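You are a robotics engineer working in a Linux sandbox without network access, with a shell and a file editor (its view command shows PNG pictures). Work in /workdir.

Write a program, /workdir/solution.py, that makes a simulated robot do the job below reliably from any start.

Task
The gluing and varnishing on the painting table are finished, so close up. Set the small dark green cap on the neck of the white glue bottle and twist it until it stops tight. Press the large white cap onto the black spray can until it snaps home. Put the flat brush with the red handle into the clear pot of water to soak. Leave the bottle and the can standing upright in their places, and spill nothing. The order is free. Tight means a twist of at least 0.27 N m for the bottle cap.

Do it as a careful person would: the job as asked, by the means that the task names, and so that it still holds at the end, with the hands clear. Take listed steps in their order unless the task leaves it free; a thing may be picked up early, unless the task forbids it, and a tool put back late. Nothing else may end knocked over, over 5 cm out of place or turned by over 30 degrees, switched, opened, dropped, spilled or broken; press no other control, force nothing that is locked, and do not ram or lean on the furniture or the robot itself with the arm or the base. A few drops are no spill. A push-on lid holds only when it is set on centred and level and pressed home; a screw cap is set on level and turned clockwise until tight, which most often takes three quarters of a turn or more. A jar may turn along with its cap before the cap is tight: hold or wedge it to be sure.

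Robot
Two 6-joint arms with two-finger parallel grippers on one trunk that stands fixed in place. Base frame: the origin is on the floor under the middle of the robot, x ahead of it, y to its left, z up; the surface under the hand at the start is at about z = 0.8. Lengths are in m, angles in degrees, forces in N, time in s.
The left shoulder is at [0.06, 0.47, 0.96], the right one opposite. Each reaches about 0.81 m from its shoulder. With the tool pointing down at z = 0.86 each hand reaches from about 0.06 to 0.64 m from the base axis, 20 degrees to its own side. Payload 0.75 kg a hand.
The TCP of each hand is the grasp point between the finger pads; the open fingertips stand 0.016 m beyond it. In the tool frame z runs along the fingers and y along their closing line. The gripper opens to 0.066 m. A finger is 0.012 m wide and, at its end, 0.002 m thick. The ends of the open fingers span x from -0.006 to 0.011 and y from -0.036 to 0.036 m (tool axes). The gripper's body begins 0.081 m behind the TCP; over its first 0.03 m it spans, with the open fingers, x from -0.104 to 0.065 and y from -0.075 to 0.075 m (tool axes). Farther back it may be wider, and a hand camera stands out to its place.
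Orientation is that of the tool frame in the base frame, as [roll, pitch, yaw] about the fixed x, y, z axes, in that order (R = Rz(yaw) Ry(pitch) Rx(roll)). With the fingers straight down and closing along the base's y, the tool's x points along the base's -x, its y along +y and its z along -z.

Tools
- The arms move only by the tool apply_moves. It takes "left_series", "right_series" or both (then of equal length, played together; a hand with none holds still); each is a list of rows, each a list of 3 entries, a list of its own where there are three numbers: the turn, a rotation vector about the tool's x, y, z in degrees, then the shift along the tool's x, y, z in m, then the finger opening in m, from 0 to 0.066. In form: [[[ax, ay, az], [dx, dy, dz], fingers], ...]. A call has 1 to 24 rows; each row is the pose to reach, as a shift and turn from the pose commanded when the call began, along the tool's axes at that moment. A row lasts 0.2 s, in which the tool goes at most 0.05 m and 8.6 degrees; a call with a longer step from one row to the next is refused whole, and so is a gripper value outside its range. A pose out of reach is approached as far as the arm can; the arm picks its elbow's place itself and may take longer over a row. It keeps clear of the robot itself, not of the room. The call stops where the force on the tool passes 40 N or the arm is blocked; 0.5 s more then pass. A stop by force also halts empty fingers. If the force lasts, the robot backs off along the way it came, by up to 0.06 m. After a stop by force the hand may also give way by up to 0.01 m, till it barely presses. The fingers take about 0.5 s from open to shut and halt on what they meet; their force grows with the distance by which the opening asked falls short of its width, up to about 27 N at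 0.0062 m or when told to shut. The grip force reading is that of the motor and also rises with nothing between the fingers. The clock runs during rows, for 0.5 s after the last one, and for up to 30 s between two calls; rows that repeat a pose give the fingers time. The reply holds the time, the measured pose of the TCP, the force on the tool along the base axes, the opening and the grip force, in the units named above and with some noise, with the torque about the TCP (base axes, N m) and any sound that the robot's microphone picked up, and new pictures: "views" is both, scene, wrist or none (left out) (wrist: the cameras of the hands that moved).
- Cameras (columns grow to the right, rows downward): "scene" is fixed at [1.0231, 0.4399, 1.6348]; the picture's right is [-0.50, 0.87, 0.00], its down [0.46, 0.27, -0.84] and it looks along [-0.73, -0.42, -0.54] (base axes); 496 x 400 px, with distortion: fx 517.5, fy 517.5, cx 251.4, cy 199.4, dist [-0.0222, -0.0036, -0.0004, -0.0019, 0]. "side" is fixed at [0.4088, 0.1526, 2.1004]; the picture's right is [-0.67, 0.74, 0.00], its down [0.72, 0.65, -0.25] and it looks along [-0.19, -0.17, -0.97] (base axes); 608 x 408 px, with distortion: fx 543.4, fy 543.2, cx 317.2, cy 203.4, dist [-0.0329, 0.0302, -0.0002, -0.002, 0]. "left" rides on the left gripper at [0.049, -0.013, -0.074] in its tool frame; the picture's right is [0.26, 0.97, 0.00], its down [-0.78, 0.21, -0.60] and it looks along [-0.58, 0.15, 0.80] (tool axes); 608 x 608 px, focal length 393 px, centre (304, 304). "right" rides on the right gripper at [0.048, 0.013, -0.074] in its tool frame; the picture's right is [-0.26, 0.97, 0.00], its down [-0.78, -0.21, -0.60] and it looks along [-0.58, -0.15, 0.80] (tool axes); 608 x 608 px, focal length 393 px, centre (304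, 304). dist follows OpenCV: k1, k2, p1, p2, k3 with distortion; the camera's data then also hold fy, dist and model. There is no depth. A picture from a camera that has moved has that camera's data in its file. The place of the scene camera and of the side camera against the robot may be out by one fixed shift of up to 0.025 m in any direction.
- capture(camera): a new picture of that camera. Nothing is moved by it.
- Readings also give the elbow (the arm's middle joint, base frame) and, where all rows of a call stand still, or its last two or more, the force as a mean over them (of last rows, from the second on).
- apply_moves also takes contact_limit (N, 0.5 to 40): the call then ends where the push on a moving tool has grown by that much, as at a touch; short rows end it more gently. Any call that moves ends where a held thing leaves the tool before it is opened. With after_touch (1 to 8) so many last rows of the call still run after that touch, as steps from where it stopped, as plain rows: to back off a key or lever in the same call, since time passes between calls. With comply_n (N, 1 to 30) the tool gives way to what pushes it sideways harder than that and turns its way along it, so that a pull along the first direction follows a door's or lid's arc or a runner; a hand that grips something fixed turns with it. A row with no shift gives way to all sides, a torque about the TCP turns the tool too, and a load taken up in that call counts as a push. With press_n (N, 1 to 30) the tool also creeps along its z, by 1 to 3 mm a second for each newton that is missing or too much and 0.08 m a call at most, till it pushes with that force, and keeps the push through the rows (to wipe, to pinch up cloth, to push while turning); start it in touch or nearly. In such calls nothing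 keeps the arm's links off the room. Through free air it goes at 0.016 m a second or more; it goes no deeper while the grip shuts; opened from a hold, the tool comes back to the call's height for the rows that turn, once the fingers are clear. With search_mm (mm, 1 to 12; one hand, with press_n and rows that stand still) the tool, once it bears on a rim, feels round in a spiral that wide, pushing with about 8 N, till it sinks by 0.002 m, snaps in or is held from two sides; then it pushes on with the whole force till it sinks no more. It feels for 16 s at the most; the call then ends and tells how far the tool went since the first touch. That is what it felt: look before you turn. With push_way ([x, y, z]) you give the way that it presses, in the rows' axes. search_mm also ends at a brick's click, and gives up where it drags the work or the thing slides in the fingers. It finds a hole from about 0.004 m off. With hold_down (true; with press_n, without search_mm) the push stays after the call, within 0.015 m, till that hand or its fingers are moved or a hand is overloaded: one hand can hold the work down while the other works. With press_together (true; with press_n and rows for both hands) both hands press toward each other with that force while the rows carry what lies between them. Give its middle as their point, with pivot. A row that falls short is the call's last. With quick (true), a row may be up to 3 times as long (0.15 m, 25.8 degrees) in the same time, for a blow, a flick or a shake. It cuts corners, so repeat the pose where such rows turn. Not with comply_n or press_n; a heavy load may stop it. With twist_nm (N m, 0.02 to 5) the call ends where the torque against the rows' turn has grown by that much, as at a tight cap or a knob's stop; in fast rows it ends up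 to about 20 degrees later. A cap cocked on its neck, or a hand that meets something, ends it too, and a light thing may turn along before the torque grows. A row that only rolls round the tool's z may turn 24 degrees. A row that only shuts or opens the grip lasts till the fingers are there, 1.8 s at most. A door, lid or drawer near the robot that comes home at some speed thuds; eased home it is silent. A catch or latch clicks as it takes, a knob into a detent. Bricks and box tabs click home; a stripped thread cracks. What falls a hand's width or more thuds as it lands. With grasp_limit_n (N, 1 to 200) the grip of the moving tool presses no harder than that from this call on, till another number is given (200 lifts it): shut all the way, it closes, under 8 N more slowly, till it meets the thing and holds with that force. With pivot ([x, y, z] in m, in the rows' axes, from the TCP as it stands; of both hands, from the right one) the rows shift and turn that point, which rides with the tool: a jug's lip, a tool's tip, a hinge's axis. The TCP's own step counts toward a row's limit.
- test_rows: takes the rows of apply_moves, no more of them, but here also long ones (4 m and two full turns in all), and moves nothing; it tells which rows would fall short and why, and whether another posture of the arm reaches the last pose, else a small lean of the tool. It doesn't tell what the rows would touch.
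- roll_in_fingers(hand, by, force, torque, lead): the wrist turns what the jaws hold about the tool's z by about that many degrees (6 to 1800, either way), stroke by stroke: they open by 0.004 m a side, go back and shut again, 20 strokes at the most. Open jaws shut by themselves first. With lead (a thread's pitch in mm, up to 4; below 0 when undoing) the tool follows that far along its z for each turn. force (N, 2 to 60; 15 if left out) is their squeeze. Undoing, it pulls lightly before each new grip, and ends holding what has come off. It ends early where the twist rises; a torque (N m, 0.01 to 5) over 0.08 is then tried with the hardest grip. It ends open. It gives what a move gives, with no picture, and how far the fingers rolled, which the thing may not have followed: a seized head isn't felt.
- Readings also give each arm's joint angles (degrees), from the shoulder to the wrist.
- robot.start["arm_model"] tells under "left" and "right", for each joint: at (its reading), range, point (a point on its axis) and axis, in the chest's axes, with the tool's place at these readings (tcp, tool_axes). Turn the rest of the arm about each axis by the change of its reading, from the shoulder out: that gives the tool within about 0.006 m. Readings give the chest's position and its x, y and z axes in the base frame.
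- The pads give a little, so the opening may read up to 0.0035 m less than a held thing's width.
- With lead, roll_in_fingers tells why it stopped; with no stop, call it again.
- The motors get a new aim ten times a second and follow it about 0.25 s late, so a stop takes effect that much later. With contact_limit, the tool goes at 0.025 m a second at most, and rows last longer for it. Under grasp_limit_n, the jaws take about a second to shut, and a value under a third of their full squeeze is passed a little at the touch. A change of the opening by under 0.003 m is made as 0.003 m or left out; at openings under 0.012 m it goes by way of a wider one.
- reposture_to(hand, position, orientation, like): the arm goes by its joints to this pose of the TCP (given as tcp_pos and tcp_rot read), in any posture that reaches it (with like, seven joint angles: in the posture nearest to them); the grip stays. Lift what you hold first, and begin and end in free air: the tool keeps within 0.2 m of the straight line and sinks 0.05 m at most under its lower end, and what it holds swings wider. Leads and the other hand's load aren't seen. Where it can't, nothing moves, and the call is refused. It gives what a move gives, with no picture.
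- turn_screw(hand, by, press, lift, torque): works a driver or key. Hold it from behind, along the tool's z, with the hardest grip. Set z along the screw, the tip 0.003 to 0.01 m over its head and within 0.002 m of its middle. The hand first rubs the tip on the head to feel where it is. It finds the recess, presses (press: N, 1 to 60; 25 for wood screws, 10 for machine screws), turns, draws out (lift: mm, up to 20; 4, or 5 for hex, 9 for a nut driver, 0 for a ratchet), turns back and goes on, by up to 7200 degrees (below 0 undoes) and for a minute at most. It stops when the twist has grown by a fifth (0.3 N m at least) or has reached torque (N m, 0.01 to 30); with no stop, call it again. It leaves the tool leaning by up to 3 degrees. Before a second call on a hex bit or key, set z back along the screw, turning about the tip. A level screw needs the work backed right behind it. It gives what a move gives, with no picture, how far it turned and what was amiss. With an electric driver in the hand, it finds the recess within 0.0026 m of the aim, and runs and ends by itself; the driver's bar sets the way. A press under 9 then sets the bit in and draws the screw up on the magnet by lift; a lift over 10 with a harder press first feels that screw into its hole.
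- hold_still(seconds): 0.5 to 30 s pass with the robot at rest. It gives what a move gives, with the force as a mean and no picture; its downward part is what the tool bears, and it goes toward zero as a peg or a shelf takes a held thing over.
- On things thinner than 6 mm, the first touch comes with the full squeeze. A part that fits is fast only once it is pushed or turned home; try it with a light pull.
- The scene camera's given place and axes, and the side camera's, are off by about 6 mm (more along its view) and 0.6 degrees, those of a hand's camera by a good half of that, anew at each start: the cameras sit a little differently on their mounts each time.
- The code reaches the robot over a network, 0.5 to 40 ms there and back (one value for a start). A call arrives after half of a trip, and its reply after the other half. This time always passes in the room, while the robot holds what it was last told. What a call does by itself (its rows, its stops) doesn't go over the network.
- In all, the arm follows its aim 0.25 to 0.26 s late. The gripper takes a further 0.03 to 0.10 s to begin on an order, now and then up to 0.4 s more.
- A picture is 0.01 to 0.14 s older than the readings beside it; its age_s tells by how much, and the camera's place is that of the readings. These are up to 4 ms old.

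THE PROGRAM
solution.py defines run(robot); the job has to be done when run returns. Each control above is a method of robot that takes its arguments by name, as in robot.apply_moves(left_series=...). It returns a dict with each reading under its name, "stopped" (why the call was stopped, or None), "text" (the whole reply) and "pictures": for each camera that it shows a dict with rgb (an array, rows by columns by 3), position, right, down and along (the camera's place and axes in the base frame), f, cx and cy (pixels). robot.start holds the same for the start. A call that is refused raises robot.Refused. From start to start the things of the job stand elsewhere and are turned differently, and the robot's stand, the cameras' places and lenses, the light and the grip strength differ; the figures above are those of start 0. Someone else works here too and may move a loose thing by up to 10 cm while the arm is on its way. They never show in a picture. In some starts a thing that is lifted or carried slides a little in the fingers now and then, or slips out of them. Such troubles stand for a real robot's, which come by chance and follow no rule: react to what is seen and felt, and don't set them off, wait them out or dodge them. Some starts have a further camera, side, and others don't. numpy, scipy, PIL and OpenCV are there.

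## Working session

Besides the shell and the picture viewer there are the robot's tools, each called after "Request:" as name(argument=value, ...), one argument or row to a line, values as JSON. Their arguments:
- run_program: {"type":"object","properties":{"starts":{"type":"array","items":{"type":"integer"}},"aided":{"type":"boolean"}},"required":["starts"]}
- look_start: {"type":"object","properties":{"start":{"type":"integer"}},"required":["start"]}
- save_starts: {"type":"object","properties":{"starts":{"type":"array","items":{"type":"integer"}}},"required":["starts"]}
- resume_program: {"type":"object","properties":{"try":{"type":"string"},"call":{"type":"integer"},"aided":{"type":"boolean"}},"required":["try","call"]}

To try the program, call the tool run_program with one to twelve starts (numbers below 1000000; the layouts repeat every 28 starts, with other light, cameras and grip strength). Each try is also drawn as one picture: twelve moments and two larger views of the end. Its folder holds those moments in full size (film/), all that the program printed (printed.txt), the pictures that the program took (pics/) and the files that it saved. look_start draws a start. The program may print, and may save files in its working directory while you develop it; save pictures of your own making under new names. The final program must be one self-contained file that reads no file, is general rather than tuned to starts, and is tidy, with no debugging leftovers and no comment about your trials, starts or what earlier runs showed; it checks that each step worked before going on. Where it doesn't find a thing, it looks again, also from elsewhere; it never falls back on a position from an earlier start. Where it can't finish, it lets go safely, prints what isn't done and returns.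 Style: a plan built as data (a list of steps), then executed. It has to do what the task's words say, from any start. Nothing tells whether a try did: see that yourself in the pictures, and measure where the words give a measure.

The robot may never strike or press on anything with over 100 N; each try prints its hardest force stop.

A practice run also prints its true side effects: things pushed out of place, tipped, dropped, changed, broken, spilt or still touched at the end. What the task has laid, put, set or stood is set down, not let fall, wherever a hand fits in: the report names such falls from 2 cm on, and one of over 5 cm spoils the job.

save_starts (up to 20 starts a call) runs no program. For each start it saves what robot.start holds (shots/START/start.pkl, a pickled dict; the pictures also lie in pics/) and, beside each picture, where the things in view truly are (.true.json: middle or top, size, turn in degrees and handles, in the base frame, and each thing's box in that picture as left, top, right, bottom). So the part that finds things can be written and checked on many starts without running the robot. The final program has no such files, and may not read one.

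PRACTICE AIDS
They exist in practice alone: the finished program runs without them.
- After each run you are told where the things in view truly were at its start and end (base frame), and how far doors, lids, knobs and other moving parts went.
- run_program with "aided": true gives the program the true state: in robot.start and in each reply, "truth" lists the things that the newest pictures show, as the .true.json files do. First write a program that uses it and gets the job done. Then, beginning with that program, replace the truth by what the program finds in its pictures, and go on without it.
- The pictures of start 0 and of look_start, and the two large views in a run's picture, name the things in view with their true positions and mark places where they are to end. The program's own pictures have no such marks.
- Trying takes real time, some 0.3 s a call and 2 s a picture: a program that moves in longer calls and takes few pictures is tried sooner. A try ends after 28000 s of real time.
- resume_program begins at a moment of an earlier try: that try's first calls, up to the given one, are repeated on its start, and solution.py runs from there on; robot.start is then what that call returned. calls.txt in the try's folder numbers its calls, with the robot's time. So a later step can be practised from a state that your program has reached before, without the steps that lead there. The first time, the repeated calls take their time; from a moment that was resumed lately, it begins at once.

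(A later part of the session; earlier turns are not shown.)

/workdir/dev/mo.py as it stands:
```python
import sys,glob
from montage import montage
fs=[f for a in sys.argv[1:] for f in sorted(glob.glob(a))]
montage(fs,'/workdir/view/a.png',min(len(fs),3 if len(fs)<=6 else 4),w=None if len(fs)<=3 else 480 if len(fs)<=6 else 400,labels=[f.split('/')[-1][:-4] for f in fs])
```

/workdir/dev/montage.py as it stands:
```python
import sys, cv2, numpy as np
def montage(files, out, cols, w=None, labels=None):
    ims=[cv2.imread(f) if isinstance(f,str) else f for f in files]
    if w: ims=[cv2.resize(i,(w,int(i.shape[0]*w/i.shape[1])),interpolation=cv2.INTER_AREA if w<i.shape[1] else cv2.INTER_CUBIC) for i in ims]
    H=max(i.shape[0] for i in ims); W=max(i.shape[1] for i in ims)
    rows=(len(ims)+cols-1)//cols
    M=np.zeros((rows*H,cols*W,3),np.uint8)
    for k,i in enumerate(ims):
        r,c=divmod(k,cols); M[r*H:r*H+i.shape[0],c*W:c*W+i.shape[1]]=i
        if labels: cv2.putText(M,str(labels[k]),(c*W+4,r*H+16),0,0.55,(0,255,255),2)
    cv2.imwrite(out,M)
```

```bash
cd /workdir/runs/026_start5 && ls | head -30 && grep -v 'stops so far' dev.txt | cut -c1-230 | sed -n 1,140p
```

```text
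calls.txt
ck_000.pkl
ck_033.pkl
ck_047.pkl
ck_061.pkl
ck_062.pkl
ck_114.pkl
ck_136.pkl
ck_179.pkl
ck_212.pkl
ck_245.pkl
ck_246.pkl
ck_277.pkl
ck_293.pkl
ck_306.pkl
ck_317.pkl
ck_320.pkl
ck_355.pkl
ck_381.pkl
ck_385.pkl
ck_387.pkl
ck_422.pkl
ck_455.pkl
ck_488.pkl
ck_489.pkl
dev.txt
film
film.png
log.pkl
ov
  0 ===== survey 0.0
 33 locate bottle 16 True sup 0.72 p [0.4301, 0.249, 0.8008] moved None err [6.1, 1.0]
 33 locate bottle cap 16 True sup 0.83 p [0.3461, 0.1808, 0.801] moved None err [6.1, 0.8]
 33 locate can 16 True sup 0.59 p [0.3085, -0.169, 0.8007] moved None err [7.5, -1.0]
 33 locate can cap 16 True sup 0.72 p [0.3681, -0.2604, 0.8] moved None err [8.1, -0.4]
 33 locate pot 16 True sup 0.61 p [0.4205, -0.0346, 0.8017] moved None err [7.5, 0.4]
 33 locate brush 16 True sup 0.61 p [0.3648, 0.0607, 0.8014] moved None err [8.8, 0.7]
 33 ===== take_can_cap 65.9
 35 locate can cap 1 True sup 0.91 p [0.3682, -0.2597, 0.8011] moved [0.1, 0.7, 1.1] err [8.2, 0.3]
 36 reach right [0.3607, -0.2863, 0.8837] calls 1 err [0.4, -0.4, 0.6] [-0.2, 0.1, -0.5] q [25.0, 3.0, 124.0, 16.0, 45.0, -61.0]
 37 reach right [0.3607, -0.2863, 0.8437] calls 1 err [-0.2, -0.1, 0.6] [0.0, -0.2, 0.3] q [25.0, 9.0, 126.0, 19.0, 37.0, -64.0]
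 38 locate can cap 1 True sup 0.79 p [0.3681, -0.2596, 0.8008] moved [-0.2, 0.2, -0.3] err [8.1, 0.4]
 41 reach right [0.3606, -0.2861, 0.8435] calls 3 err [0.4, 0.0, 1.0] [0.1, -0.1, 0.3] q [25.0, 9.0, 127.0, 19.0, 36.0, -63.0]
 43 reach right [0.3687, -0.2572, 0.8435] calls 2 err [-0.3, -0.2, 0.3] [-0.2, 0.4, -0.3] q [29.0, 12.0, 121.0, 17.0, 38.0, -58.0]
 44 jaws right 0.0 -> 0.0647 at [0.3693, -0.2563, 0.8437]
 46 reach right [0.3693, -0.2563, 0.8687] calls 2 err [-0.5, 0.1, 0.0] [-0.1, 0.1, -0.2] q [29.0, 9.0, 119.0, 15.0, 43.0, -56.0]
 47 hold can cap sup 0.59 p [1.7, -0.4, 39.5] change [-12.4, -0.5, -1.2] [0.1, -5.4, -0.0] w 0.0647 truth ([0.364, -0.249, 0.856], -88.0, 0)
 47 ===== press_can_cap 101.7
 50 hold can cap sup 0.81 p [2.7, -0.4, 39.6] change [1.0, -0.1, 0.1] [-0.3, 6.2, 0.1] w 0.0647 truth ([0.253, -0.093, 1.104], -113.0, 5)
 52 hold can cap sup 0.84 p [2.7, -0.4, 39.6] change [0.0, 0.0, 0.0] [-0.1, 0.2, 0.0] w 0.0647 truth ([0.253, -0.113, 1.13], -113.0, 1)
 52 locate can 1 True sup 0.79 p [0.3097, -0.1687, 0.8] moved [1.2, 0.3, -0.7] err [8.7, -0.7]
 54 reach right [0.3019, -0.1769, 1.0819] calls 2 err [0.7, -1.2, -1.4] [0.0, -0.5, -0.1] q [51.0, -11.0, 100.0, -1.0, 68.0, 0.0]
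 55 hold can cap sup 0.78 p [2.7, -0.4, 39.6] change [0.0, -0.0, -0.0] [-0.1, 0.1, 0.1] w 0.0647 truth ([0.301, -0.171, 1.07], -112.0, 8)
 55 presence can  0.89 ([0.301, -0.168, 0.905], 130.0, 0)
 56 reach right [0.3018, -0.1768, 1.0351] calls 1 err [-0.1, -0.7, -0.6] [0.3, -0.1, -0.2] q [51.0, -10.0, 108.0, -1.0, 59.0, 1.0]
 57    >> apply_moves ['heard: snap']
 57 press (8, 10) {} z 1.029 F [3.0, 1.6, 14.4] Mz 0.1 q6 1
 58 press (1, 5) {} z 1.0279 F [-1.9, -1.9, 4.8] Mz -0.01 q6 1
 59 jaws right 0.066 -> 0.0659 at [0.302, -0.1756, 1.0258]
 61 presence can capped 0.47 ([0.301, -0.168, 0.905], 130.0, 0)
 61 presence can  0.39 ([0.301, -0.168, 0.905], 130.0, 0)
 61 ===== park 126.0
 62 ===== take_brush 130.0
 63 jaws left 0.048 -> 0.0481 at [0.2731, 0.348, 1.1628]
 66 locate brush 1 True sup 0.7 p [0.3651, 0.061, 0.8024] moved [0.3, 0.4, 1.0] err [9.1, 1.0]
 68 reach left [0.3176, 0.0615, 0.8439] calls 2 err [-1.1, 1.5, -0.1] [-0.2, 0.0, 0.2] q [58.0, 33.0, 83.0, 0.0, 63.0, -123.0]
 69 locate brush 1 True sup 0.59 p [0.364, 0.0603, 0.8022] moved [-1.1, -0.7, -0.2] err [8.0, 0.3]
 71 reach left [0.3165, 0.0609, 0.8437] calls 2 err [0.4, 0.4, -0.8] [-0.6, 0.3, -0.1] q [58.0, 33.0, 84.0, 0.0, 63.0, -123.0]
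 73 reach left [0.3165, 0.0609, 0.8187] calls 2 err [0.2, -1.0, 0.8] [0.0, -0.0, 0.1] q [58.0, 36.0, 85.0, 0.0, 60.0, -123.0]
 74 jaws left 0.0 -> 0.0239 at [0.3159, 0.0618, 0.8176]
 76 reach left [0.3159, 0.0618, 0.8296] calls 2 err [-0.6, -0.5, 0.7] [0.4, -0.3, 0.1] q [58.0, 35.0, 84.0, -0.0, 62.0, -123.0]
 77 hold brush sup 0.67 p [43.8, -0.6, 9.8] change [-4.2, -1.5, -5.7] [0.2, 6.2, -0.5] w 0.0239 truth ([0.356, 0.061, 0.816], 178.0, 1)
 80 reach left [0.3215, 0.0606, 0.8286] calls 3 err [0.9, 1.2, -1.3] [-0.4, -0.1, 0.0] q [55.0, 37.0, 79.0, 6.0, 67.0, -128.0]
 83 reach left [0.3419, 0.0808, 0.8286] calls 3 err [0.7, -1.7, 0.9] [0.2, -0.3, 0.0] q [52.0, 37.0, 81.0, 5.0, 67.0, -132.0]
 86 reach left [0.3623, 0.101, 0.8286] calls 3 err [1.3, 0.6, -4.7] [-0.3, 0.2, 0.2] q [49.0, 36.0, 81.0, 5.0, 67.0, -135.0]
 87 hold brush sup 0.76 p [43.9, -1.2, 4.9] change [0.1, -0.7, -4.8] [-0.6, 9.6, -1.7] w 0.0239 truth ([0.403, 0.098, 0.817], 178.0, 4)
 90 reach left [0.3639, 0.1015, 0.8219] calls 3 err [1.1, 0.7, -1.3] [-0.4, 0.0, 0.3] q [46.0, 42.0, 73.0, 11.0, 77.0, -141.0]
 92 jaws left 0.048 -> 0.0479 at [0.3653, 0.1006, 0.8181]
 94 locate brush 1 True sup 0.55 p [0.4094, 0.0983, 0.8008] moved [4.7, -2.3, -1.4] err [7.4, 1.3]
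 98 locate brush 1 True sup 0.69 p [0.4102, 0.0982, 0.8011] moved [0.8, -0.2, 0.4] err [8.2, 1.2]
101 reach left [0.4646, 0.0951, 0.842] calls 3 err [-1.7, 1.1, 3.4] [-0.1, 0.2, -0.3] q [40.0, 56.0, 42.0, 6.0, 90.0, 37.0]
102 locate brush 1 True sup 0.83 p [0.4085, 0.0983, 0.8039] moved [-1.7, 0.1, 2.8] err [6.5, 1.3]
106 reach left [0.4629, 0.0952, 0.8448] calls 4 err [-0.1, 0.0, -3.5] [-0.5, -1.0, 0.0] q [41.0, 54.0, 43.0, 5.0, 90.0, 37.0]
109 reach left [0.4629, 0.0952, 0.8198] calls 3 err [0.6, 0.1, 1.7] [0.0, 0.3, 0.1] q [41.0, 57.0, 45.0, 6.0, 87.0, 37.0]
110 jaws left 0.0 -> 0.0158 at [0.4627, 0.0947, 0.8198]
113 reach left [0.4627, 0.0947, 0.8598] calls 3 err [-1.1, 0.8, 3.4] [-0.0, -0.2, -0.3] q [41.0, 54.0, 42.0, 6.0, 92.0, 37.0]
114 hold brush sup 0.73 p [50.7, -0.3, 25.5] change [0.0, -0.8, 0.3] [0.1, 0.1, -0.1] w 0.0158 truth ([0.403, 0.098, 0.842], 177.0, 0)
114 ===== dip_brush 217.8
117 hold brush sup 0.83 p [51.9, -0.6, 20.8] change [1.2, -0.3, -4.8] [-0.1, 4.4, -0.1] w 0.0158 truth ([0.442, -0.054, 1.076], 141.0, 72)
117 locate pot 1 False sup 0.44 p [0.6077, -0.4559, 0.8005] moved [187.2, -421.3, -1.2] err [194.7, -420.9]
133 locate bottle 7 True sup 0.53 p [0.4301, 0.2489, 0.8005] moved [-0.0, -0.1, -0.3] err [6.1, 0.9]
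133 locate bottle cap 7 True sup 0.88 p [0.3462, 0.1804, 0.8008] moved [0.1, -0.4, -0.3] err [6.2, 0.4]
133 locate can 7 True sup 0.46 p [0.3099, -0.173, 0.7984] moved [0.2, -4.2, -1.6] err [8.9, -5.0]
133 locate pot 7 True sup 0.46 p [0.42, -0.0326, 0.8031] moved [-0.5, 2.0, 1.3] err [7.0, 2.4]
136 hold brush sup 0.75 p [50.9, -0.6, 24.9] change [-0.9, 0.0, 4.1] [-0.1, -4.2, -0.1] w 0.0158 truth ([0.427, -0.074, 1.054], 109.0, 75)
136 locate pot 1 True sup 0.56 p [0.5189, -0.3769, 0.8003] moved [98.9, -344.3, -2.8] err [105.9, -341.9]
136 !!!!! Trouble('the left hand has no room to work')
136 brush fit 0.5556 [0.5189, -0.3769, 0.8003] ([0.427, -0.074, 1.054], 109.0, 75)
136 ===== make_safe 267.0
137    >> apply_moves ['stopped in row 20 (left hand): the held thing left the tool; the commanded pose is now the measured one']
138 press (2, 24) {} z 0.8475 F [2.2, -0.7, 4.7] Mz -0.06 q6 24
139 press (2, 24) {} z 0.8163 F [6.2, -6.1, 7.5] Mz -0.08 q6 23
140 press (2, 24) {} z 0.8159 F [2.2, -0.3, 6.7] Mz 0.03 q6 23
141 jaws left 0.048 -> 0.0466 at [0.4624, 0.0424, 0.8212]
179 locate bottle 14 True sup 0.77 p [0.4301, 0.2491, 0.8007] moved [-0.1, 0.3, 0.1] err [6.1, 1.1]
179 locate bottle cap 14 True sup 0.7 p [0.3459, 0.1808, 0.8012] moved [-0.3, 0.3, 0.5] err [5.9, 0.8]
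179 locate can 14 True sup 0.71 p [0.3086, -0.169, 0.8006] moved [-1.3, 4.0, 2.2] err [7.6, -1.0]
179 locate pot 14 False sup 0.28 p [0.3676, -0.4277, 0.7978] moved [-151.3, -50.8, -2.6] err [4.6, -520.7]
179 locate brush 14 True sup 0.56 p [0.2543, 0.4244, 0.7947] moved [-162.1, 363.8, 2.0] err [-203.7, 331.4]
179 ===== make_safe 365.8
212 locate bottle 14 True sup 0.73 p [0.43, 0.2489, 0.8011] moved [-0.1, -0.2, 0.4] err [6.0, 0.9]
212 locate bottle cap 14 True sup 0.76 p [0.3459, 0.1806, 0.8014] moved [0.1, -0.1, 0.2] err [5.9, 0.6]
212 locate can 14 True sup 0.67 p [0.3085, -0.1691, 0.8011] moved [-0.1, -0.2, 0.5] err [7.5, -1.1]
212 locate pot 14 False sup 0.3 p [0.3679, -0.4257, 0.7973] moved [-151.0, -48.7, -3.0] err [4.9, -518.7]
212 locate brush 14 True sup 0.51 p [0.2545, 0.4339, 0.7939] moved [0.2, 9.5, -0.8] err [-203.5, 340.9]
212 ===== make_safe 440.6
245 locate bottle 14 True sup 0.72 p [0.4301, 0.2491, 0.8015] moved [0.1, 0.2, 0.4] err [6.1, 1.1]
245 locate bottle cap 14 True sup 0.68 p [0.3459, 0.1808, 0.802] moved [-0.1, 0.2, 0.6] err [5.9, 0.8]
245 locate can 14 True sup 0.64 p [0.3086, -0.1686, 0.8014] moved [0.1, 0.6, 0.3] err [7.6, -0.6]
245 locate pot 14 False sup 0.25 p [0.367, -0.4201, 0.8015] moved [-152.0, -43.2, 1.2] err [4.0, -513.1]
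245 locate brush 14 True sup 0.53 p [0.2548, 0.4384, 0.7941] moved [0.4, 4.5, 0.2] err [-203.2, 345.4]
245 ===== make_safe 516.8
246 ===== park 530.5
246 ===== bring_bottle 530.5
248 locate bottle 1 True sup 0.81 p [0.4294, 0.249, 0.8014] moved [-0.7, -0.1, -0.0] err [5.4, 1.0]
251 reach left [0.4316, 0.2477, 0.9854] calls 3 err [0.2, 0.1, 2.9] [-0.0, 0.1, -0.0] q [31.0, 15.0, 84.0, -0.0, 80.0, 0.0]
252 locate bottle 1 True sup 0.8 p [0.4294, 0.249, 0.8012] moved [-0.0, 0.0, -0.2] err [5.4, 1.0]
256 reach left [0.4315, 0.2477, 0.9852] calls 4 err [0.3, -0.2, -2.1] [0.1, -0.2, -0.3] q [31.0, 15.0, 84.0, 0.0, 81.0, 0.0]
258 reach left [0.4315, 0.2477, 0.9602] calls 2 err [-0.9, 0.6, 0.7] [-0.1, -0.4, 0.0] q [31.0, 16.0, 88.0, -0.0, 76.0, -0.0]
259 jaws left 0.0 -> 0.0237 at [0.4322, 0.2478, 0.9589]
262 reach left [0.4322, 0.2478, 0.9709] calls 3 err [-0.2, -0.1, 1.2] [0.0, 0.2, 0.0] q [31.0, 16.0, 86.0, -0.0, 78.0, -0.0]
263 hold bottle sup 0.82 p [2.3, -0.6, 156.0] change [-1.5, -0.1, -1.6] [0.1, -0.9, 0.0] w 0.0237 truth ([0.425, 0.249, 0.89], -2.0, 0)
264 reach left [0.433, 0.247, 0.9692] calls 1 err [1.1, 0.4, -1.3] [0.0, -0.8, 0.0] q [31.0, 16.0, 86.0, -0.0, 78.0, 0.0]
267 reach left [0.4333, 0.1871, 0.9692] calls 3 err [-1.7, -0.3, -1.5] [0.1, -0.1, 0.1] q [37.0, 24.0, 74.0, 0.0, 83.0, 6.0]
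269 reach left [0.4337, 0.1271, 0.9692] calls 2 err [-0.3, 0.6, 0.5] [-0.1, 0.1, 0.1] q [43.0, 32.0, 60.0, -0.0, 88.0, 12.0]
270 hold bottle sup 0.77 p [2.5, -0.6, 156.9] change [0.2, 0.1, 0.9] [0.0, 0.3, 0.0] w 0.0237 truth ([0.425, 0.129, 0.889], -2.0, 1)
273 reach left [0.433, 0.1274, 0.9611] calls 3 err [1.3, -0.7, 2.7] [-0.0, 0.5, 0.0] q [43.0, 32.0, 63.0, -0.0, 86.0, 12.0]
275 jaws left 0.048 -> 0.0477 at [0.4313, 0.1278, 0.9582]
277 locate bottle 1 True sup 0.76 p [0.4283, 0.1301, 0.8014] moved [-1.8, 1.0, 0.2] err [6.3, 1.1]
277 ===== take_bottle_cap 565.8
279 locate bottle cap 1 True sup 0.77 p [0.3461, 0.1799, 0.7995] moved [0.2, -0.9, -2.6] err [6.1, -0.1]
280 reach left [0.3461, 0.1799, 0.8395] calls 1 err [0.6, -0.3, -0.5] [-0.3, -0.3, -0.2] q [45.0, 21.0, 105.0, -0.0, 53.0, -30.0]
281 locate bottle cap 1 True sup 0.84 p [0.3463, 0.1799, 0.7992] moved [0.2, 0.0, -0.3] err [6.3, -0.1]
286 reach left [0.3463, 0.1799, 0.8392] calls 5 err [-0.1, -0.3, -1.5] [0.7, 0.4, -0.2] q [45.0, 22.0, 104.0, 0.0, 55.0, -30.0]
289 reach left [0.3463, 0.1799, 0.8192] calls 3 err [1.4, -0.4, 2.1] [-0.0, 0.3, 0.1] q [45.0, 24.0, 106.0, -0.0, 50.0, -30.0]
290 jaws left 0.0 -> 0.0286 at [0.3454, 0.1807, 0.8174]
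292 reach left [0.3454, 0.1807, 0.8424] calls 2 err [-0.5, -0.1, -1.2] [-0.1, -0.1, -0.1] q [45.0, 21.0, 105.0, 0.0, 54.0, -30.0]
293 hold bottle cap sup 0.91 p [-2.0, 0.1, 17.5] change [-0.9, -0.7, -0.7] [-0.1, -0.4, 0.0] w 0.0286 truth ([0.341, 0.179, 0.836], -90.0, 0)
293 ===== set_bottle_cap 583.6
295 hold bottle cap sup 0.93 p [-1.7, 0.2, 17.1] change [0.2, 0.1, -0.4] [-0.1, 0.1, -0.0] w 0.0286 truth ([0.422, 0.102, 1.012], -58.0, 0)
295 locate bottle 1 True sup 0.77 p [0.4282, 0.13, 0.8006] moved [-0.1, -0.2, -0.8] err [6.2, 1.0]
297 reach left [0.4269, 0.131, 0.9897] calls 2 err [-0.2, 0.8, -0.0] [0.1, -0.2, 0.0] q [43.0, 30.0, 61.0, 0.0, 90.0, -0.0]
298 hold bottle cap sup 0.86 p [-1.8, 0.1, 17.2] change [-0.0, -0.1, 0.1] [0.2, 0.0, 0.0] w 0.0286 truth ([0.423, 0.131, 0.982], -57.0, 0)
298 presence bottle  0.86 ([0.422, 0.129, 0.878], -2.0, 0)
300 reach left [0.4269, 0.131, 0.9778] calls 2 err [0.2, 0.5, -1.0] [-0.2, -0.4, 0.0] q [43.0, 30.0, 63.0, -0.0, 88.0, 0.0]
301 press (5, 12) {} z 0.9737 F [9.9, -8.5, 15.7] Mz -0.03 q6 0
302    >> apply_moves ['the left tool went since the first touch: [0.001, -0.0008, -0.0085]', 'stopped in row 12 (left hand): it sank and bears again, or is held from two sides; the commanded pose is now the measured one']
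302 press (5, 12) {'search_mm': 4} z 0.9652 F [8.0, -6.7, 5.1] Mz 0.01 q6 0
303 press (1, 5) {} z 0.965 F [12.7, -11.7, 12.5] Mz 0.02 q6 0
304 jaws left 0.048 -> 0.0475 at [0.4292, 0.1291, 0.965]
306 presence bottle capped 0.82 ([0.425, 0.128, 0.878], -2.0, 0)
306 presence bottle  0.64 ([0.425, 0.128, 0.878], -2.0, 0)
306 ===== hold_bottle 605.6
309 locate bottle 1 True sup 0.53 p [0.4294, 0.1285, 0.8019] moved [1.2, -1.4, 1.3] err [4.4, 0.5]
316 reach right [0.3888, 0.0913, 0.8901] calls 7 err [-13.6, -0.2, -1.7] [1.3, 9.0, 3.2] q [67.0, 40.0, 89.0, 53.0, -31.0, -38.0]
317 locate bottle 1 False sup 0.43 p [0.4376, 0.139, 0.8019] moved [8.2, 10.5, 0.1] err [4.6, 1.0]
317 !!!!! Trouble('the bottle is no longer there')
317 ===== make_safe 622.9
319 REFUSED apply_moves row 1 steps farther than a row can; nothing moved
319 !!!!! Refused('row 1 steps farther than a row can; nothing moved')
```

View /workdir/runs/026_start5/film.png

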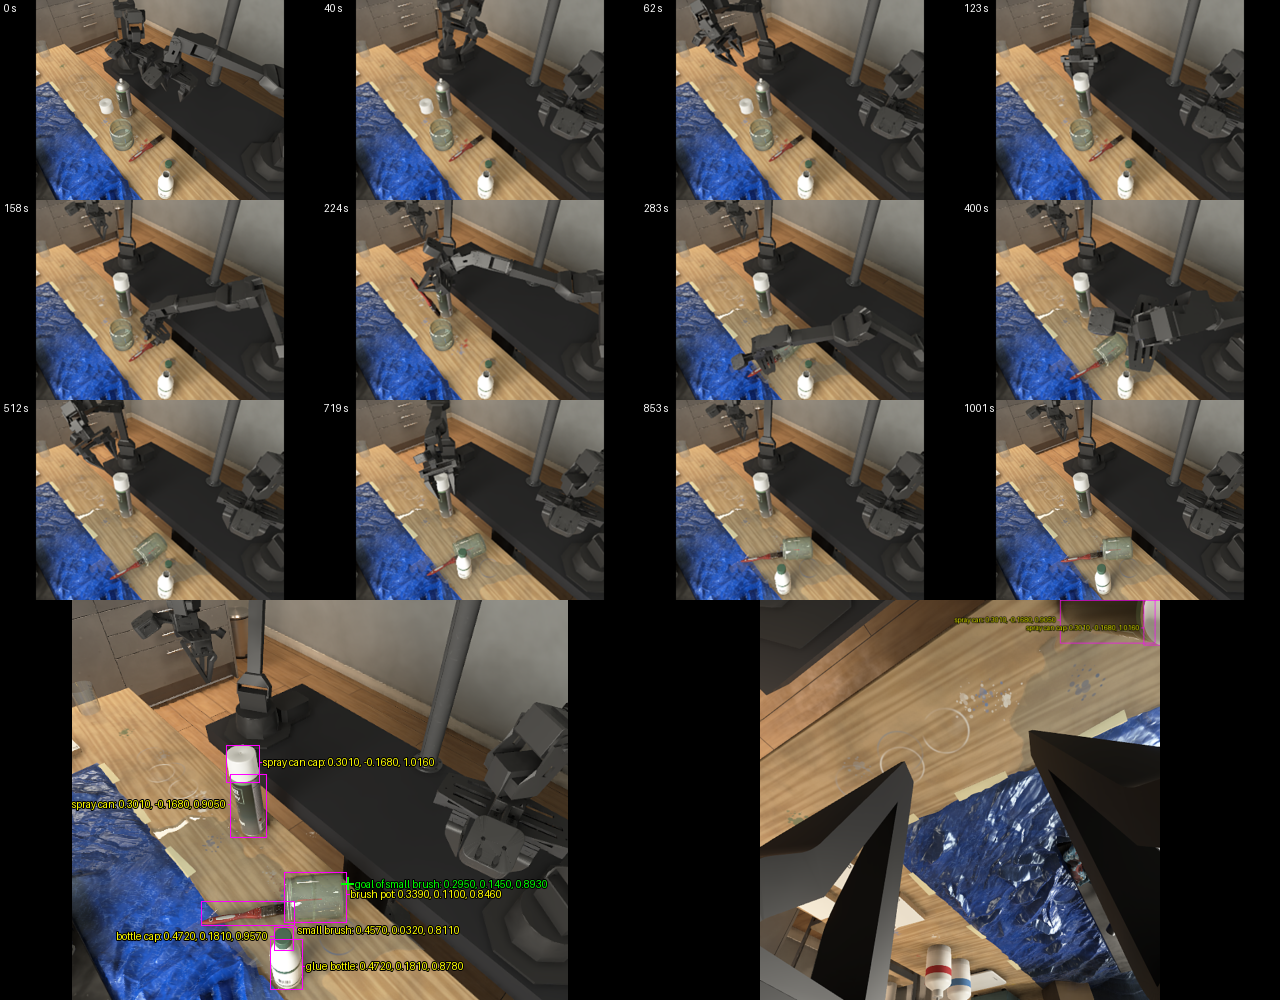

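```bash
cd /workdir/runs/026_start5 && python /workdir/dev/mo.py 'ov/117*' 'ov/136*' 'ov/309*' 'ov/317*' && grep -v 'stops so far' dev.txt | cut -c1-230 | sed -n '141,200p' | grep -v 'locate.* 14 '; sed -n '305,325p' calls.txt | cut -c1-200
```

```text
320 REFUSED apply_moves row 1 steps farther than a row can; nothing moved
320 ===== make_safe 632.2
321 REFUSED apply_moves row 1 steps farther than a row can; nothing moved
321 !!!!! Refused('row 1 steps farther than a row can; nothing moved')
355 ===== hold_bottle 702.7
358 locate bottle 1 True sup 0.56 p [0.4402, 0.1409, 0.802] moved [1.2, 1.4, 1.2] err [5.2, 0.9]
365 reach right [0.3994, 0.1039, 0.8902] calls 7 err [-14.2, 1.3, -5.9] [1.2, 8.1, -1.3] q [67.0, 42.0, 85.0, 55.0, -31.0, -44.0]
366 locate bottle 1 True sup 0.56 p [0.4408, 0.1414, 0.8018] moved [0.6, 0.5, -0.1] err [4.8, 0.4]
373 reach right [0.3999, 0.1044, 0.8901] calls 7 err [-13.8, 1.4, -1.8] [0.7, 6.4, -1.5] q [67.0, 43.0, 84.0, 51.0, -32.0, -41.0]
380 reach right [0.444, 0.1443, 0.8818] calls 7 err [-21.4, 1.3, -7.4] [1.5, 11.3, -1.1] q [64.0, 52.0, 63.0, 79.0, -23.0, -72.0]
381 jaws right 0.0 -> 0.0 at [0.4421, 0.1406, 0.9023]
381 !!!!! Trouble('the jaws missed the bottle')
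381 ===== make_safe 756.6
382 jaws right 0.048 -> 0.0481 at [0.4404, 0.1411, 0.8995]
384 REFUSED apply_moves row 1 steps farther than a row can; nothing moved
384 !!!!! Refused('row 1 steps farther than a row can; nothing moved')
385 REFUSED apply_moves row 1 steps farther than a row can; nothing moved
385 ===== make_safe 765.0
387 ===== return_bottle 771.8
387 !!!!! Trouble('the bottle cannot be carried by a loose cap')
387 ===== make_safe 771.8
422 ===== return_bottle 839.9
422 !!!!! Trouble('the bottle cannot be carried by a loose cap')
422 ===== make_safe 839.9
455 ===== return_bottle 916.1
455 !!!!! Trouble('the bottle cannot be carried by a loose cap')
455 ===== make_safe 916.1
488 ===== return_bottle 989.6
488 !!!!! Trouble('the bottle cannot be carried by a loose cap')
488 ===== make_safe 989.6
489 ===== park 1001.4
489 END 1001.4 grip 26.7 23.4
305 605.6 s apply_moves
306 605.7 s capture
307 611.5 s apply_moves
308 614.3 s apply_moves
309 614.3 s capture
310 615.9 s apply_moves
311 617.0 s apply_moves
312 618.2 s apply_moves
313 619.3 s apply_moves
314 620.6 s apply_moves
315 621.8 s apply_moves
316 622.9 s apply_moves
317 623.0 s capture
318 627.5 s apply_moves
319 631.0 s apply_moves
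320 632.2 s apply_moves
321 633.1 s apply_moves
322 638.5 s apply_moves
323 639.9 s apply_moves
324 644.6 s apply_moves
325 644.7 s capture
```

View /workdir/view/a.png

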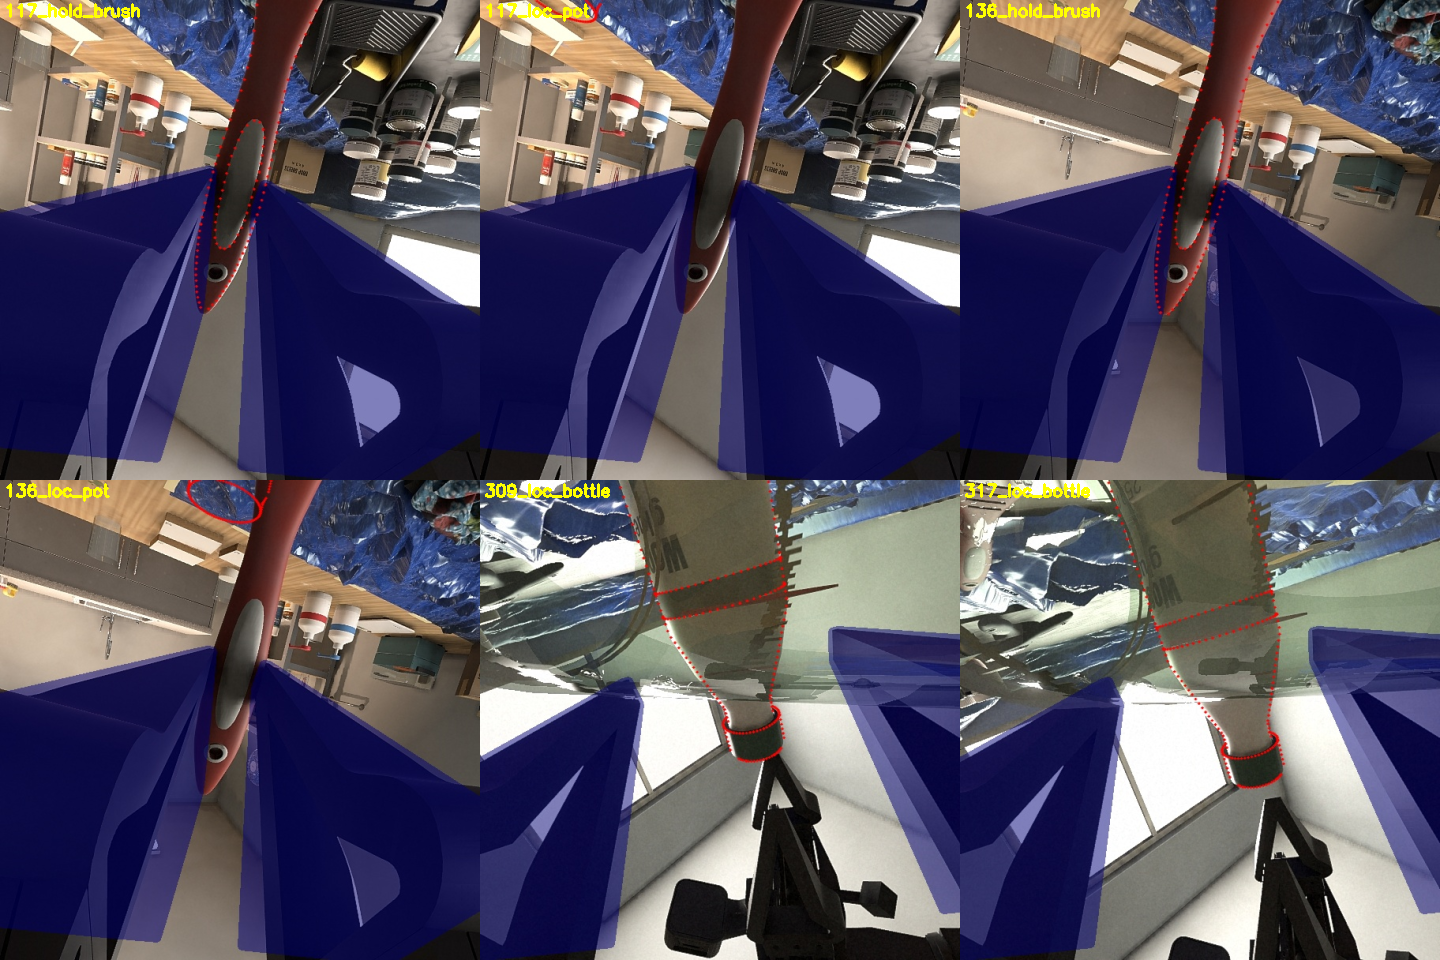

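```bash
cd /workdir/runs/026_start10 && grep -v 'stops so far' dev.txt | cut -c1-210 | grep -v 'locate.* \(14\|7\) True' | sed -n 1,95p
```

```text
  0 ===== survey 0.0
 33 locate bottle 16 True sup 0.67 p [0.4566, 0.1987, 0.8001] moved None err [-2.4, -2.3]
 33 locate bottle cap 16 True sup 0.68 p [0.3372, 0.2286, 0.8007] moved None err [-2.8, -1.4]
 33 locate can 16 True sup 0.55 p [0.4466, -0.1898, 0.7994] moved None err [-4.4, 0.2]
 33 locate can cap 16 True sup 0.84 p [0.3552, -0.2095, 0.7999] moved None err [-4.8, 0.5]
 33 locate pot 16 True sup 0.54 p [0.3807, 0.0848, 0.8016] moved None err [-3.3, -1.2]
 33 locate brush 16 True sup 0.66 p [0.2718, -0.1185, 0.8009] moved None err [-4.2, -0.5]
 33 ===== take_can_cap 64.9
 35 locate can cap 1 True sup 0.75 p [0.3609, -0.2089, 0.7977] moved [5.7, 0.6, -2.1] err [0.9, 1.1]
 37 reach right [0.3348, -0.2192, 0.8813] calls 2 err [1.1, -0.6, 0.7] [-0.1, 0.4, 0.0] q [52.0, -0.0, 139.0, -74.0, 20.0, 98.0]
 38 reach right [0.3348, -0.2192, 0.8413] calls 1 err [-1.0, 0.9, 0.4] [-0.3, -0.2, -0.0] q [53.0, 8.0, 141.0, -102.0, 20.0, 127.0]
 39 locate can cap 1 True sup 0.61 p [0.359, -0.2083, 0.8015] moved [-1.9, 0.6, 3.8] err [-1.0, 1.7]
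 43 reach right [0.3328, -0.2186, 0.8451] calls 4 err [0.4, -0.4, -2.0] [0.6, 0.0, 0.1] q [54.0, 6.0, 141.0, -96.0, 21.0, 122.0]
 44 reach right [0.3608, -0.2076, 0.8451] calls 1 err [0.9, 0.3, -0.3] [0.1, 0.2, -0.3] q [50.0, 10.0, 135.0, -95.0, 18.0, 117.0]
 45 jaws right 0.0 -> 0.0644 at [0.3604, -0.2072, 0.8446]
 49 reach right [0.3604, -0.2072, 0.8696] calls 4 err [0.2, 1.1, -0.4] [-0.3, 0.4, 0.3] q [50.0, 6.0, 134.0, -77.0, 18.0, 99.0]
 50 hold can cap sup 0.42 p [22.4, -2.1, 35.7] change [-6.6, -1.8, 3.8] [0.2, 0.8, -0.2] w 0.0644 truth ([0.375, -0.202, 0.852], -90.0, 0)
 50 ===== press_can_cap 105.8
 53 hold can cap sup 0.47 p [17.2, -0.6, 42.8] change [-5.3, 1.5, 7.1] [-0.5, -5.5, 0.2] w 0.0647 truth ([0.429, -0.341, 1.094], -77.0, 1)
 55 hold can cap sup 0.77 p [18.5, 0.1, 43.3] change [1.4, 0.7, 0.5] [-0.2, 4.1, 0.0] w 0.0647 truth ([0.373, -0.136, 1.104], -76.0, 4)
 55 locate can 1 True sup 0.71 p [0.4495, -0.1897, 0.7982] moved [2.9, 0.2, -1.2] err [-1.5, 0.3]
 57 reach right [0.4359, -0.2002, 1.0909] calls 2 err [-1.7, -0.4, -0.8] [-0.2, -0.1, -0.1] q [36.0, -2.0, 92.0, -1.0, 55.0, 0.0]
 58 hold can cap sup 0.73 p [18.5, 0.0, 43.2] change [0.0, -0.0, -0.0] [0.1, -0.0, -0.0] w 0.0647 truth ([0.449, -0.194, 1.074], -76.0, 6)
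 58 presence can  1.0 ([0.451, -0.19, 0.905], 46.0, 0)
 60 reach right [0.436, -0.2001, 1.0441] calls 2 err [0.4, -0.1, 1.8] [0.2, -0.1, 0.1] q [36.0, -1.0, 101.0, -2.0, 46.0, 1.0]
 61 press (8, 10) {} z 1.0331 F [4.1, 2.8, 14.3] Mz 0.07 q6 2
 62 press (14, 10) {} z 1.0321 F [2.8, 2.0, 19.3] Mz -0.06 q6 2
 63 press (20, 10) {} z 1.0225 F [0.8, -0.2, 22.9] Mz -0.07 q6 2
 64 press (26, 10) {} z 1.0036 F [0.5, -1.7, 30.9] Mz 0.02 q6 4
 64 !!!!! Trouble('the can cap did not snap home')
 64 ===== make_safe 136.1
 68 reach right [0.4415, -0.1965, 1.0336] calls 4 err [0.8, -1.0, -0.9] [0.3, 0.6, 0.2] q [36.0, -1.0, 105.0, -4.0, 38.0, 4.0]
 70 reach right [0.4411, -0.198, 1.0639] calls 2 err [1.3, -1.0, -0.6] [0.2, 0.1, 0.0] q [36.0, -3.0, 101.0, -4.0, 44.0, 3.0]
 74 reach right [0.4405, -0.1996, 1.0935] calls 4 err [0.6, 1.0, -1.8] [-0.2, 0.3, 0.3] q [37.0, -3.0, 95.0, -3.0, 50.0, 3.0]
 77 hold can cap sup 0.2 p [18.0, 1.7, 51.7] change [-0.5, 1.6, 8.5] [-0.6, -0.6, 0.1] w 0.0644 truth ([0.353, -0.209, 0.897], -83.0, 3)
 80 reach right [0.3467, -0.2126, 0.8497] calls 3 err [-0.1, -1.4, -0.4] [0.2, -0.2, 0.2] q [52.0, 7.0, 138.0, -90.0, 19.0, 114.0]
 82 jaws right 0.066 -> 0.066 at [0.3464, -0.2144, 0.8445]
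 84 jaws right 0.066 -> 0.066 at [0.3214, -0.2254, 0.8759]
119 ===== take_can_cap 236.0
121 locate can cap 1 True sup 0.75 p [0.3596, -0.2126, 0.7974] moved [5.9, 0.8, -3.0] err [0.6, 1.4]
124 reach right [0.3334, -0.2227, 0.881] calls 3 err [0.7, -0.8, -0.5] [-0.2, -0.1, -0.0] q [52.0, -1.0, 140.0, -76.0, 20.0, 100.0]
126 reach right [0.3334, -0.2227, 0.841] calls 2 err [-0.2, 0.8, -0.2] [0.2, -0.2, -0.1] q [53.0, 7.0, 141.0, -102.0, 20.0, 127.0]
127 locate can cap 1 True sup 0.56 p [0.3573, -0.2123, 0.8013] moved [-2.4, 0.3, 3.9] err [-1.7, 1.7]
128 reach right [0.3311, -0.2224, 0.8449] calls 1 err [-0.4, 0.3, -0.9] [0.1, 0.2, 0.1] q [53.0, 6.0, 141.0, -97.0, 20.0, 124.0]
130 reach right [0.359, -0.2116, 0.8449] calls 2 err [0.3, 0.1, 0.5] [-0.2, 0.1, -0.2] q [50.0, 10.0, 136.0, -97.0, 18.0, 120.0]
131 jaws right 0.0 -> 0.064 at [0.3593, -0.2113, 0.8445]
132 reach right [0.3593, -0.2113, 0.8695] calls 1 err [0.3, -0.6, 0.7] [0.3, 0.4, -0.0] q [50.0, 5.0, 135.0, -78.0, 18.0, 100.0]
133 hold can cap sup 0.8 p [29.0, -0.7, 32.7] change [-0.4, -0.4, 1.1] [0.1, 0.6, -0.1] w 0.064 truth ([0.36, -0.213, 0.851], -81.0, 0)
133 ===== press_can_cap 272.7
137 hold can cap sup 0.79 p [30.6, 0.2, 32.2] change [1.6, 0.9, -0.6] [-0.7, 1.3, 0.6] w 0.064 truth ([0.551, -0.349, 1.091], -22.0, 2)
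137 locate can 1 True sup 0.63 p [0.3262, 0.1919, 0.8] moved [-122.6, 382.9, 0.7] err [-126.8, 382.9]
137 !!!!! Trouble('the right hand has no room to work')
137 ===== make_safe 286.1
140 hold can cap sup 0.8 p [31.0, 0.2, 32.5] change [0.4, 0.0, 0.4] [0.0, 0.3, -0.0] w 0.064 truth ([0.363, -0.209, 0.875], -83.0, 3)
143 reach right [0.3583, -0.2115, 0.8492] calls 3 err [0.4, -0.7, 0.3] [-0.1, -0.1, -0.2] q [51.0, 9.0, 137.0, -103.0, 20.0, 125.0]
145 jaws right 0.066 -> 0.066 at [0.3605, -0.2113, 0.844]
147 jaws right 0.066 -> 0.066 at [0.3356, -0.2228, 0.8723]
184 locate can 14 False sup 0.26 p [0.3451, -0.2185, 0.7988] moved [19.0, -410.4, -1.2] err [-6.9, -95.5]
184 ===== make_safe 381.0
217 locate can 14 False sup 0.21 p [0.6155, -0.0076, 0.7986] moved [289.3, -199.6, -1.4] err [263.5, 115.4]
217 ===== make_safe 457.4
217 ===== park 457.4
217 ===== take_brush 457.4
218 jaws right 0.048 -> 0.0479 at [0.2722, -0.347, 1.1635]
221 locate brush 1 False sup 0.34 p [0.6544, 0.384, 0.8005] moved [162.2, 480.2, 5.5] err [392.4, 453.0]
238 locate can 7 False sup 0.22 p [0.6264, -0.4578, 0.8] moved [300.2, -649.7, 0.1] err [282.4, -341.8]
241 locate brush 1 False sup 0.34 p [0.6249, 0.3548, 0.8039] moved [133.2, 425.1, 8.4] err [364.9, 422.8]
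257 locate can 7 False sup 0.26 p [0.3747, -0.4656, 0.8014] moved [48.5, -657.5, 1.5] err [30.7, -349.6]
260 locate brush 1 False sup 0.3 p [0.4894, 0.222, 0.7992] moved [-11.0, 220.5, 1.4] err [229.4, 290.0]
276 locate can 7 False sup 0.26 p [0.3222, 0.1994, 0.7998] moved [-4.0, 7.5, -0.2] err [-21.8, 315.4]
279 locate brush 1 False sup 0.45 p [0.6364, 0.404, 0.8015] moved [148.5, 827.5, 4.7] err [376.4, 472.0]
296 locate can 7 False sup 0.26 p [0.4262, -0.423, 0.7977] moved [100.0, -615.0, -2.3] err [82.2, -307.0]
299 locate brush 1 False sup 0.34 p [0.4907, -0.4238, 0.7957] moved [2.3, -2.1, -0.7] err [230.7, -355.8]
316 locate can 7 False sup 0.25 p [0.3749, -0.4658, 0.8013] moved [48.8, -657.7, 1.3] err [30.9, -349.8]
316 !!!!! Trouble('could not make sure where the brush is')
316 ===== make_safe 724.8
349 locate can 14 False sup 0.19 p [0.6085, -0.0118, 0.7991] moved [282.3, -203.7, -0.8] err [264.5, 104.2]
349 ===== take_brush 799.8
351 locate brush 1 False sup 0.3 p [0.4759, -0.4195, 0.7999] moved [-13.4, 5.2, 4.8] err [215.9, -351.5]
368 locate can 7 False sup 0.21 p [0.6474, -0.2975, 0.8026] moved [321.2, -489.5, 2.6] err [303.4, -181.5]
370 locate brush 1 False sup 0.31 p [0.4902, -0.4234, 0.793] moved [1.5, -1.4, -1.8] err [230.2, -355.4]
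387 locate can 7 False sup 0.27 p [0.3747, -0.4655, 0.8017] moved [48.5, -657.4, 1.7] err [30.7, -349.5]
389 locate brush 1 False sup 0.29 p [0.4906, -0.4266, 0.7929] moved [1.0, -4.3, -0.9] err [230.6, -358.6]
406 locate bottle cap 7 False sup 0.38 p [0.5837, -0.5023, 0.7991] moved [245.0, -729.8, -1.4] err [243.7, -732.3]
406 locate can 7 False sup 0.26 p [0.3447, -0.2186, 0.7986] moved [18.5, -410.5, -1.4] err [0.7, -102.6]
408 locate brush 1 False sup 0.29 p [0.4913, -0.4518, 0.7999] moved [2.1, -29.6, 6.0] err [231.3, -383.8]
425 locate can 7 False sup 0.23 p [0.6224, -0.4574, 0.8008] moved [296.3, -649.3, 0.9] err [278.4, -341.4]
427 locate brush 1 False sup 0.3 p [0.4763, -0.416, 0.8001] moved [-13.1, 5.5, 6.3] err [216.3, -348.0]
444 locate can 7 False sup 0.27 p [0.3747, -0.4656, 0.8012] moved [48.5, -657.6, 1.3] err [30.7, -349.6]
444 !!!!! Trouble('could not make sure where the brush is')
444 ===== make_safe 1075.1
477 locate can 14 False sup 0.2 p [0.6206, -0.1049, 0.8001] moved [294.4, -296.8, 0.2] err [276.6, 11.1]
477 ===== take_brush 1147.2
480 locate brush 1 False sup 0.31 p [0.4751, -0.0991, 0.8002] moved [-16.2, -26.0, 2.4] err [215.1, -31.1]
497 locate can 7 False sup 0.26 p [0.6283, -0.4575, 0.7991] moved [302.1, -649.4, -0.9] err [284.3, -341.5]
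```

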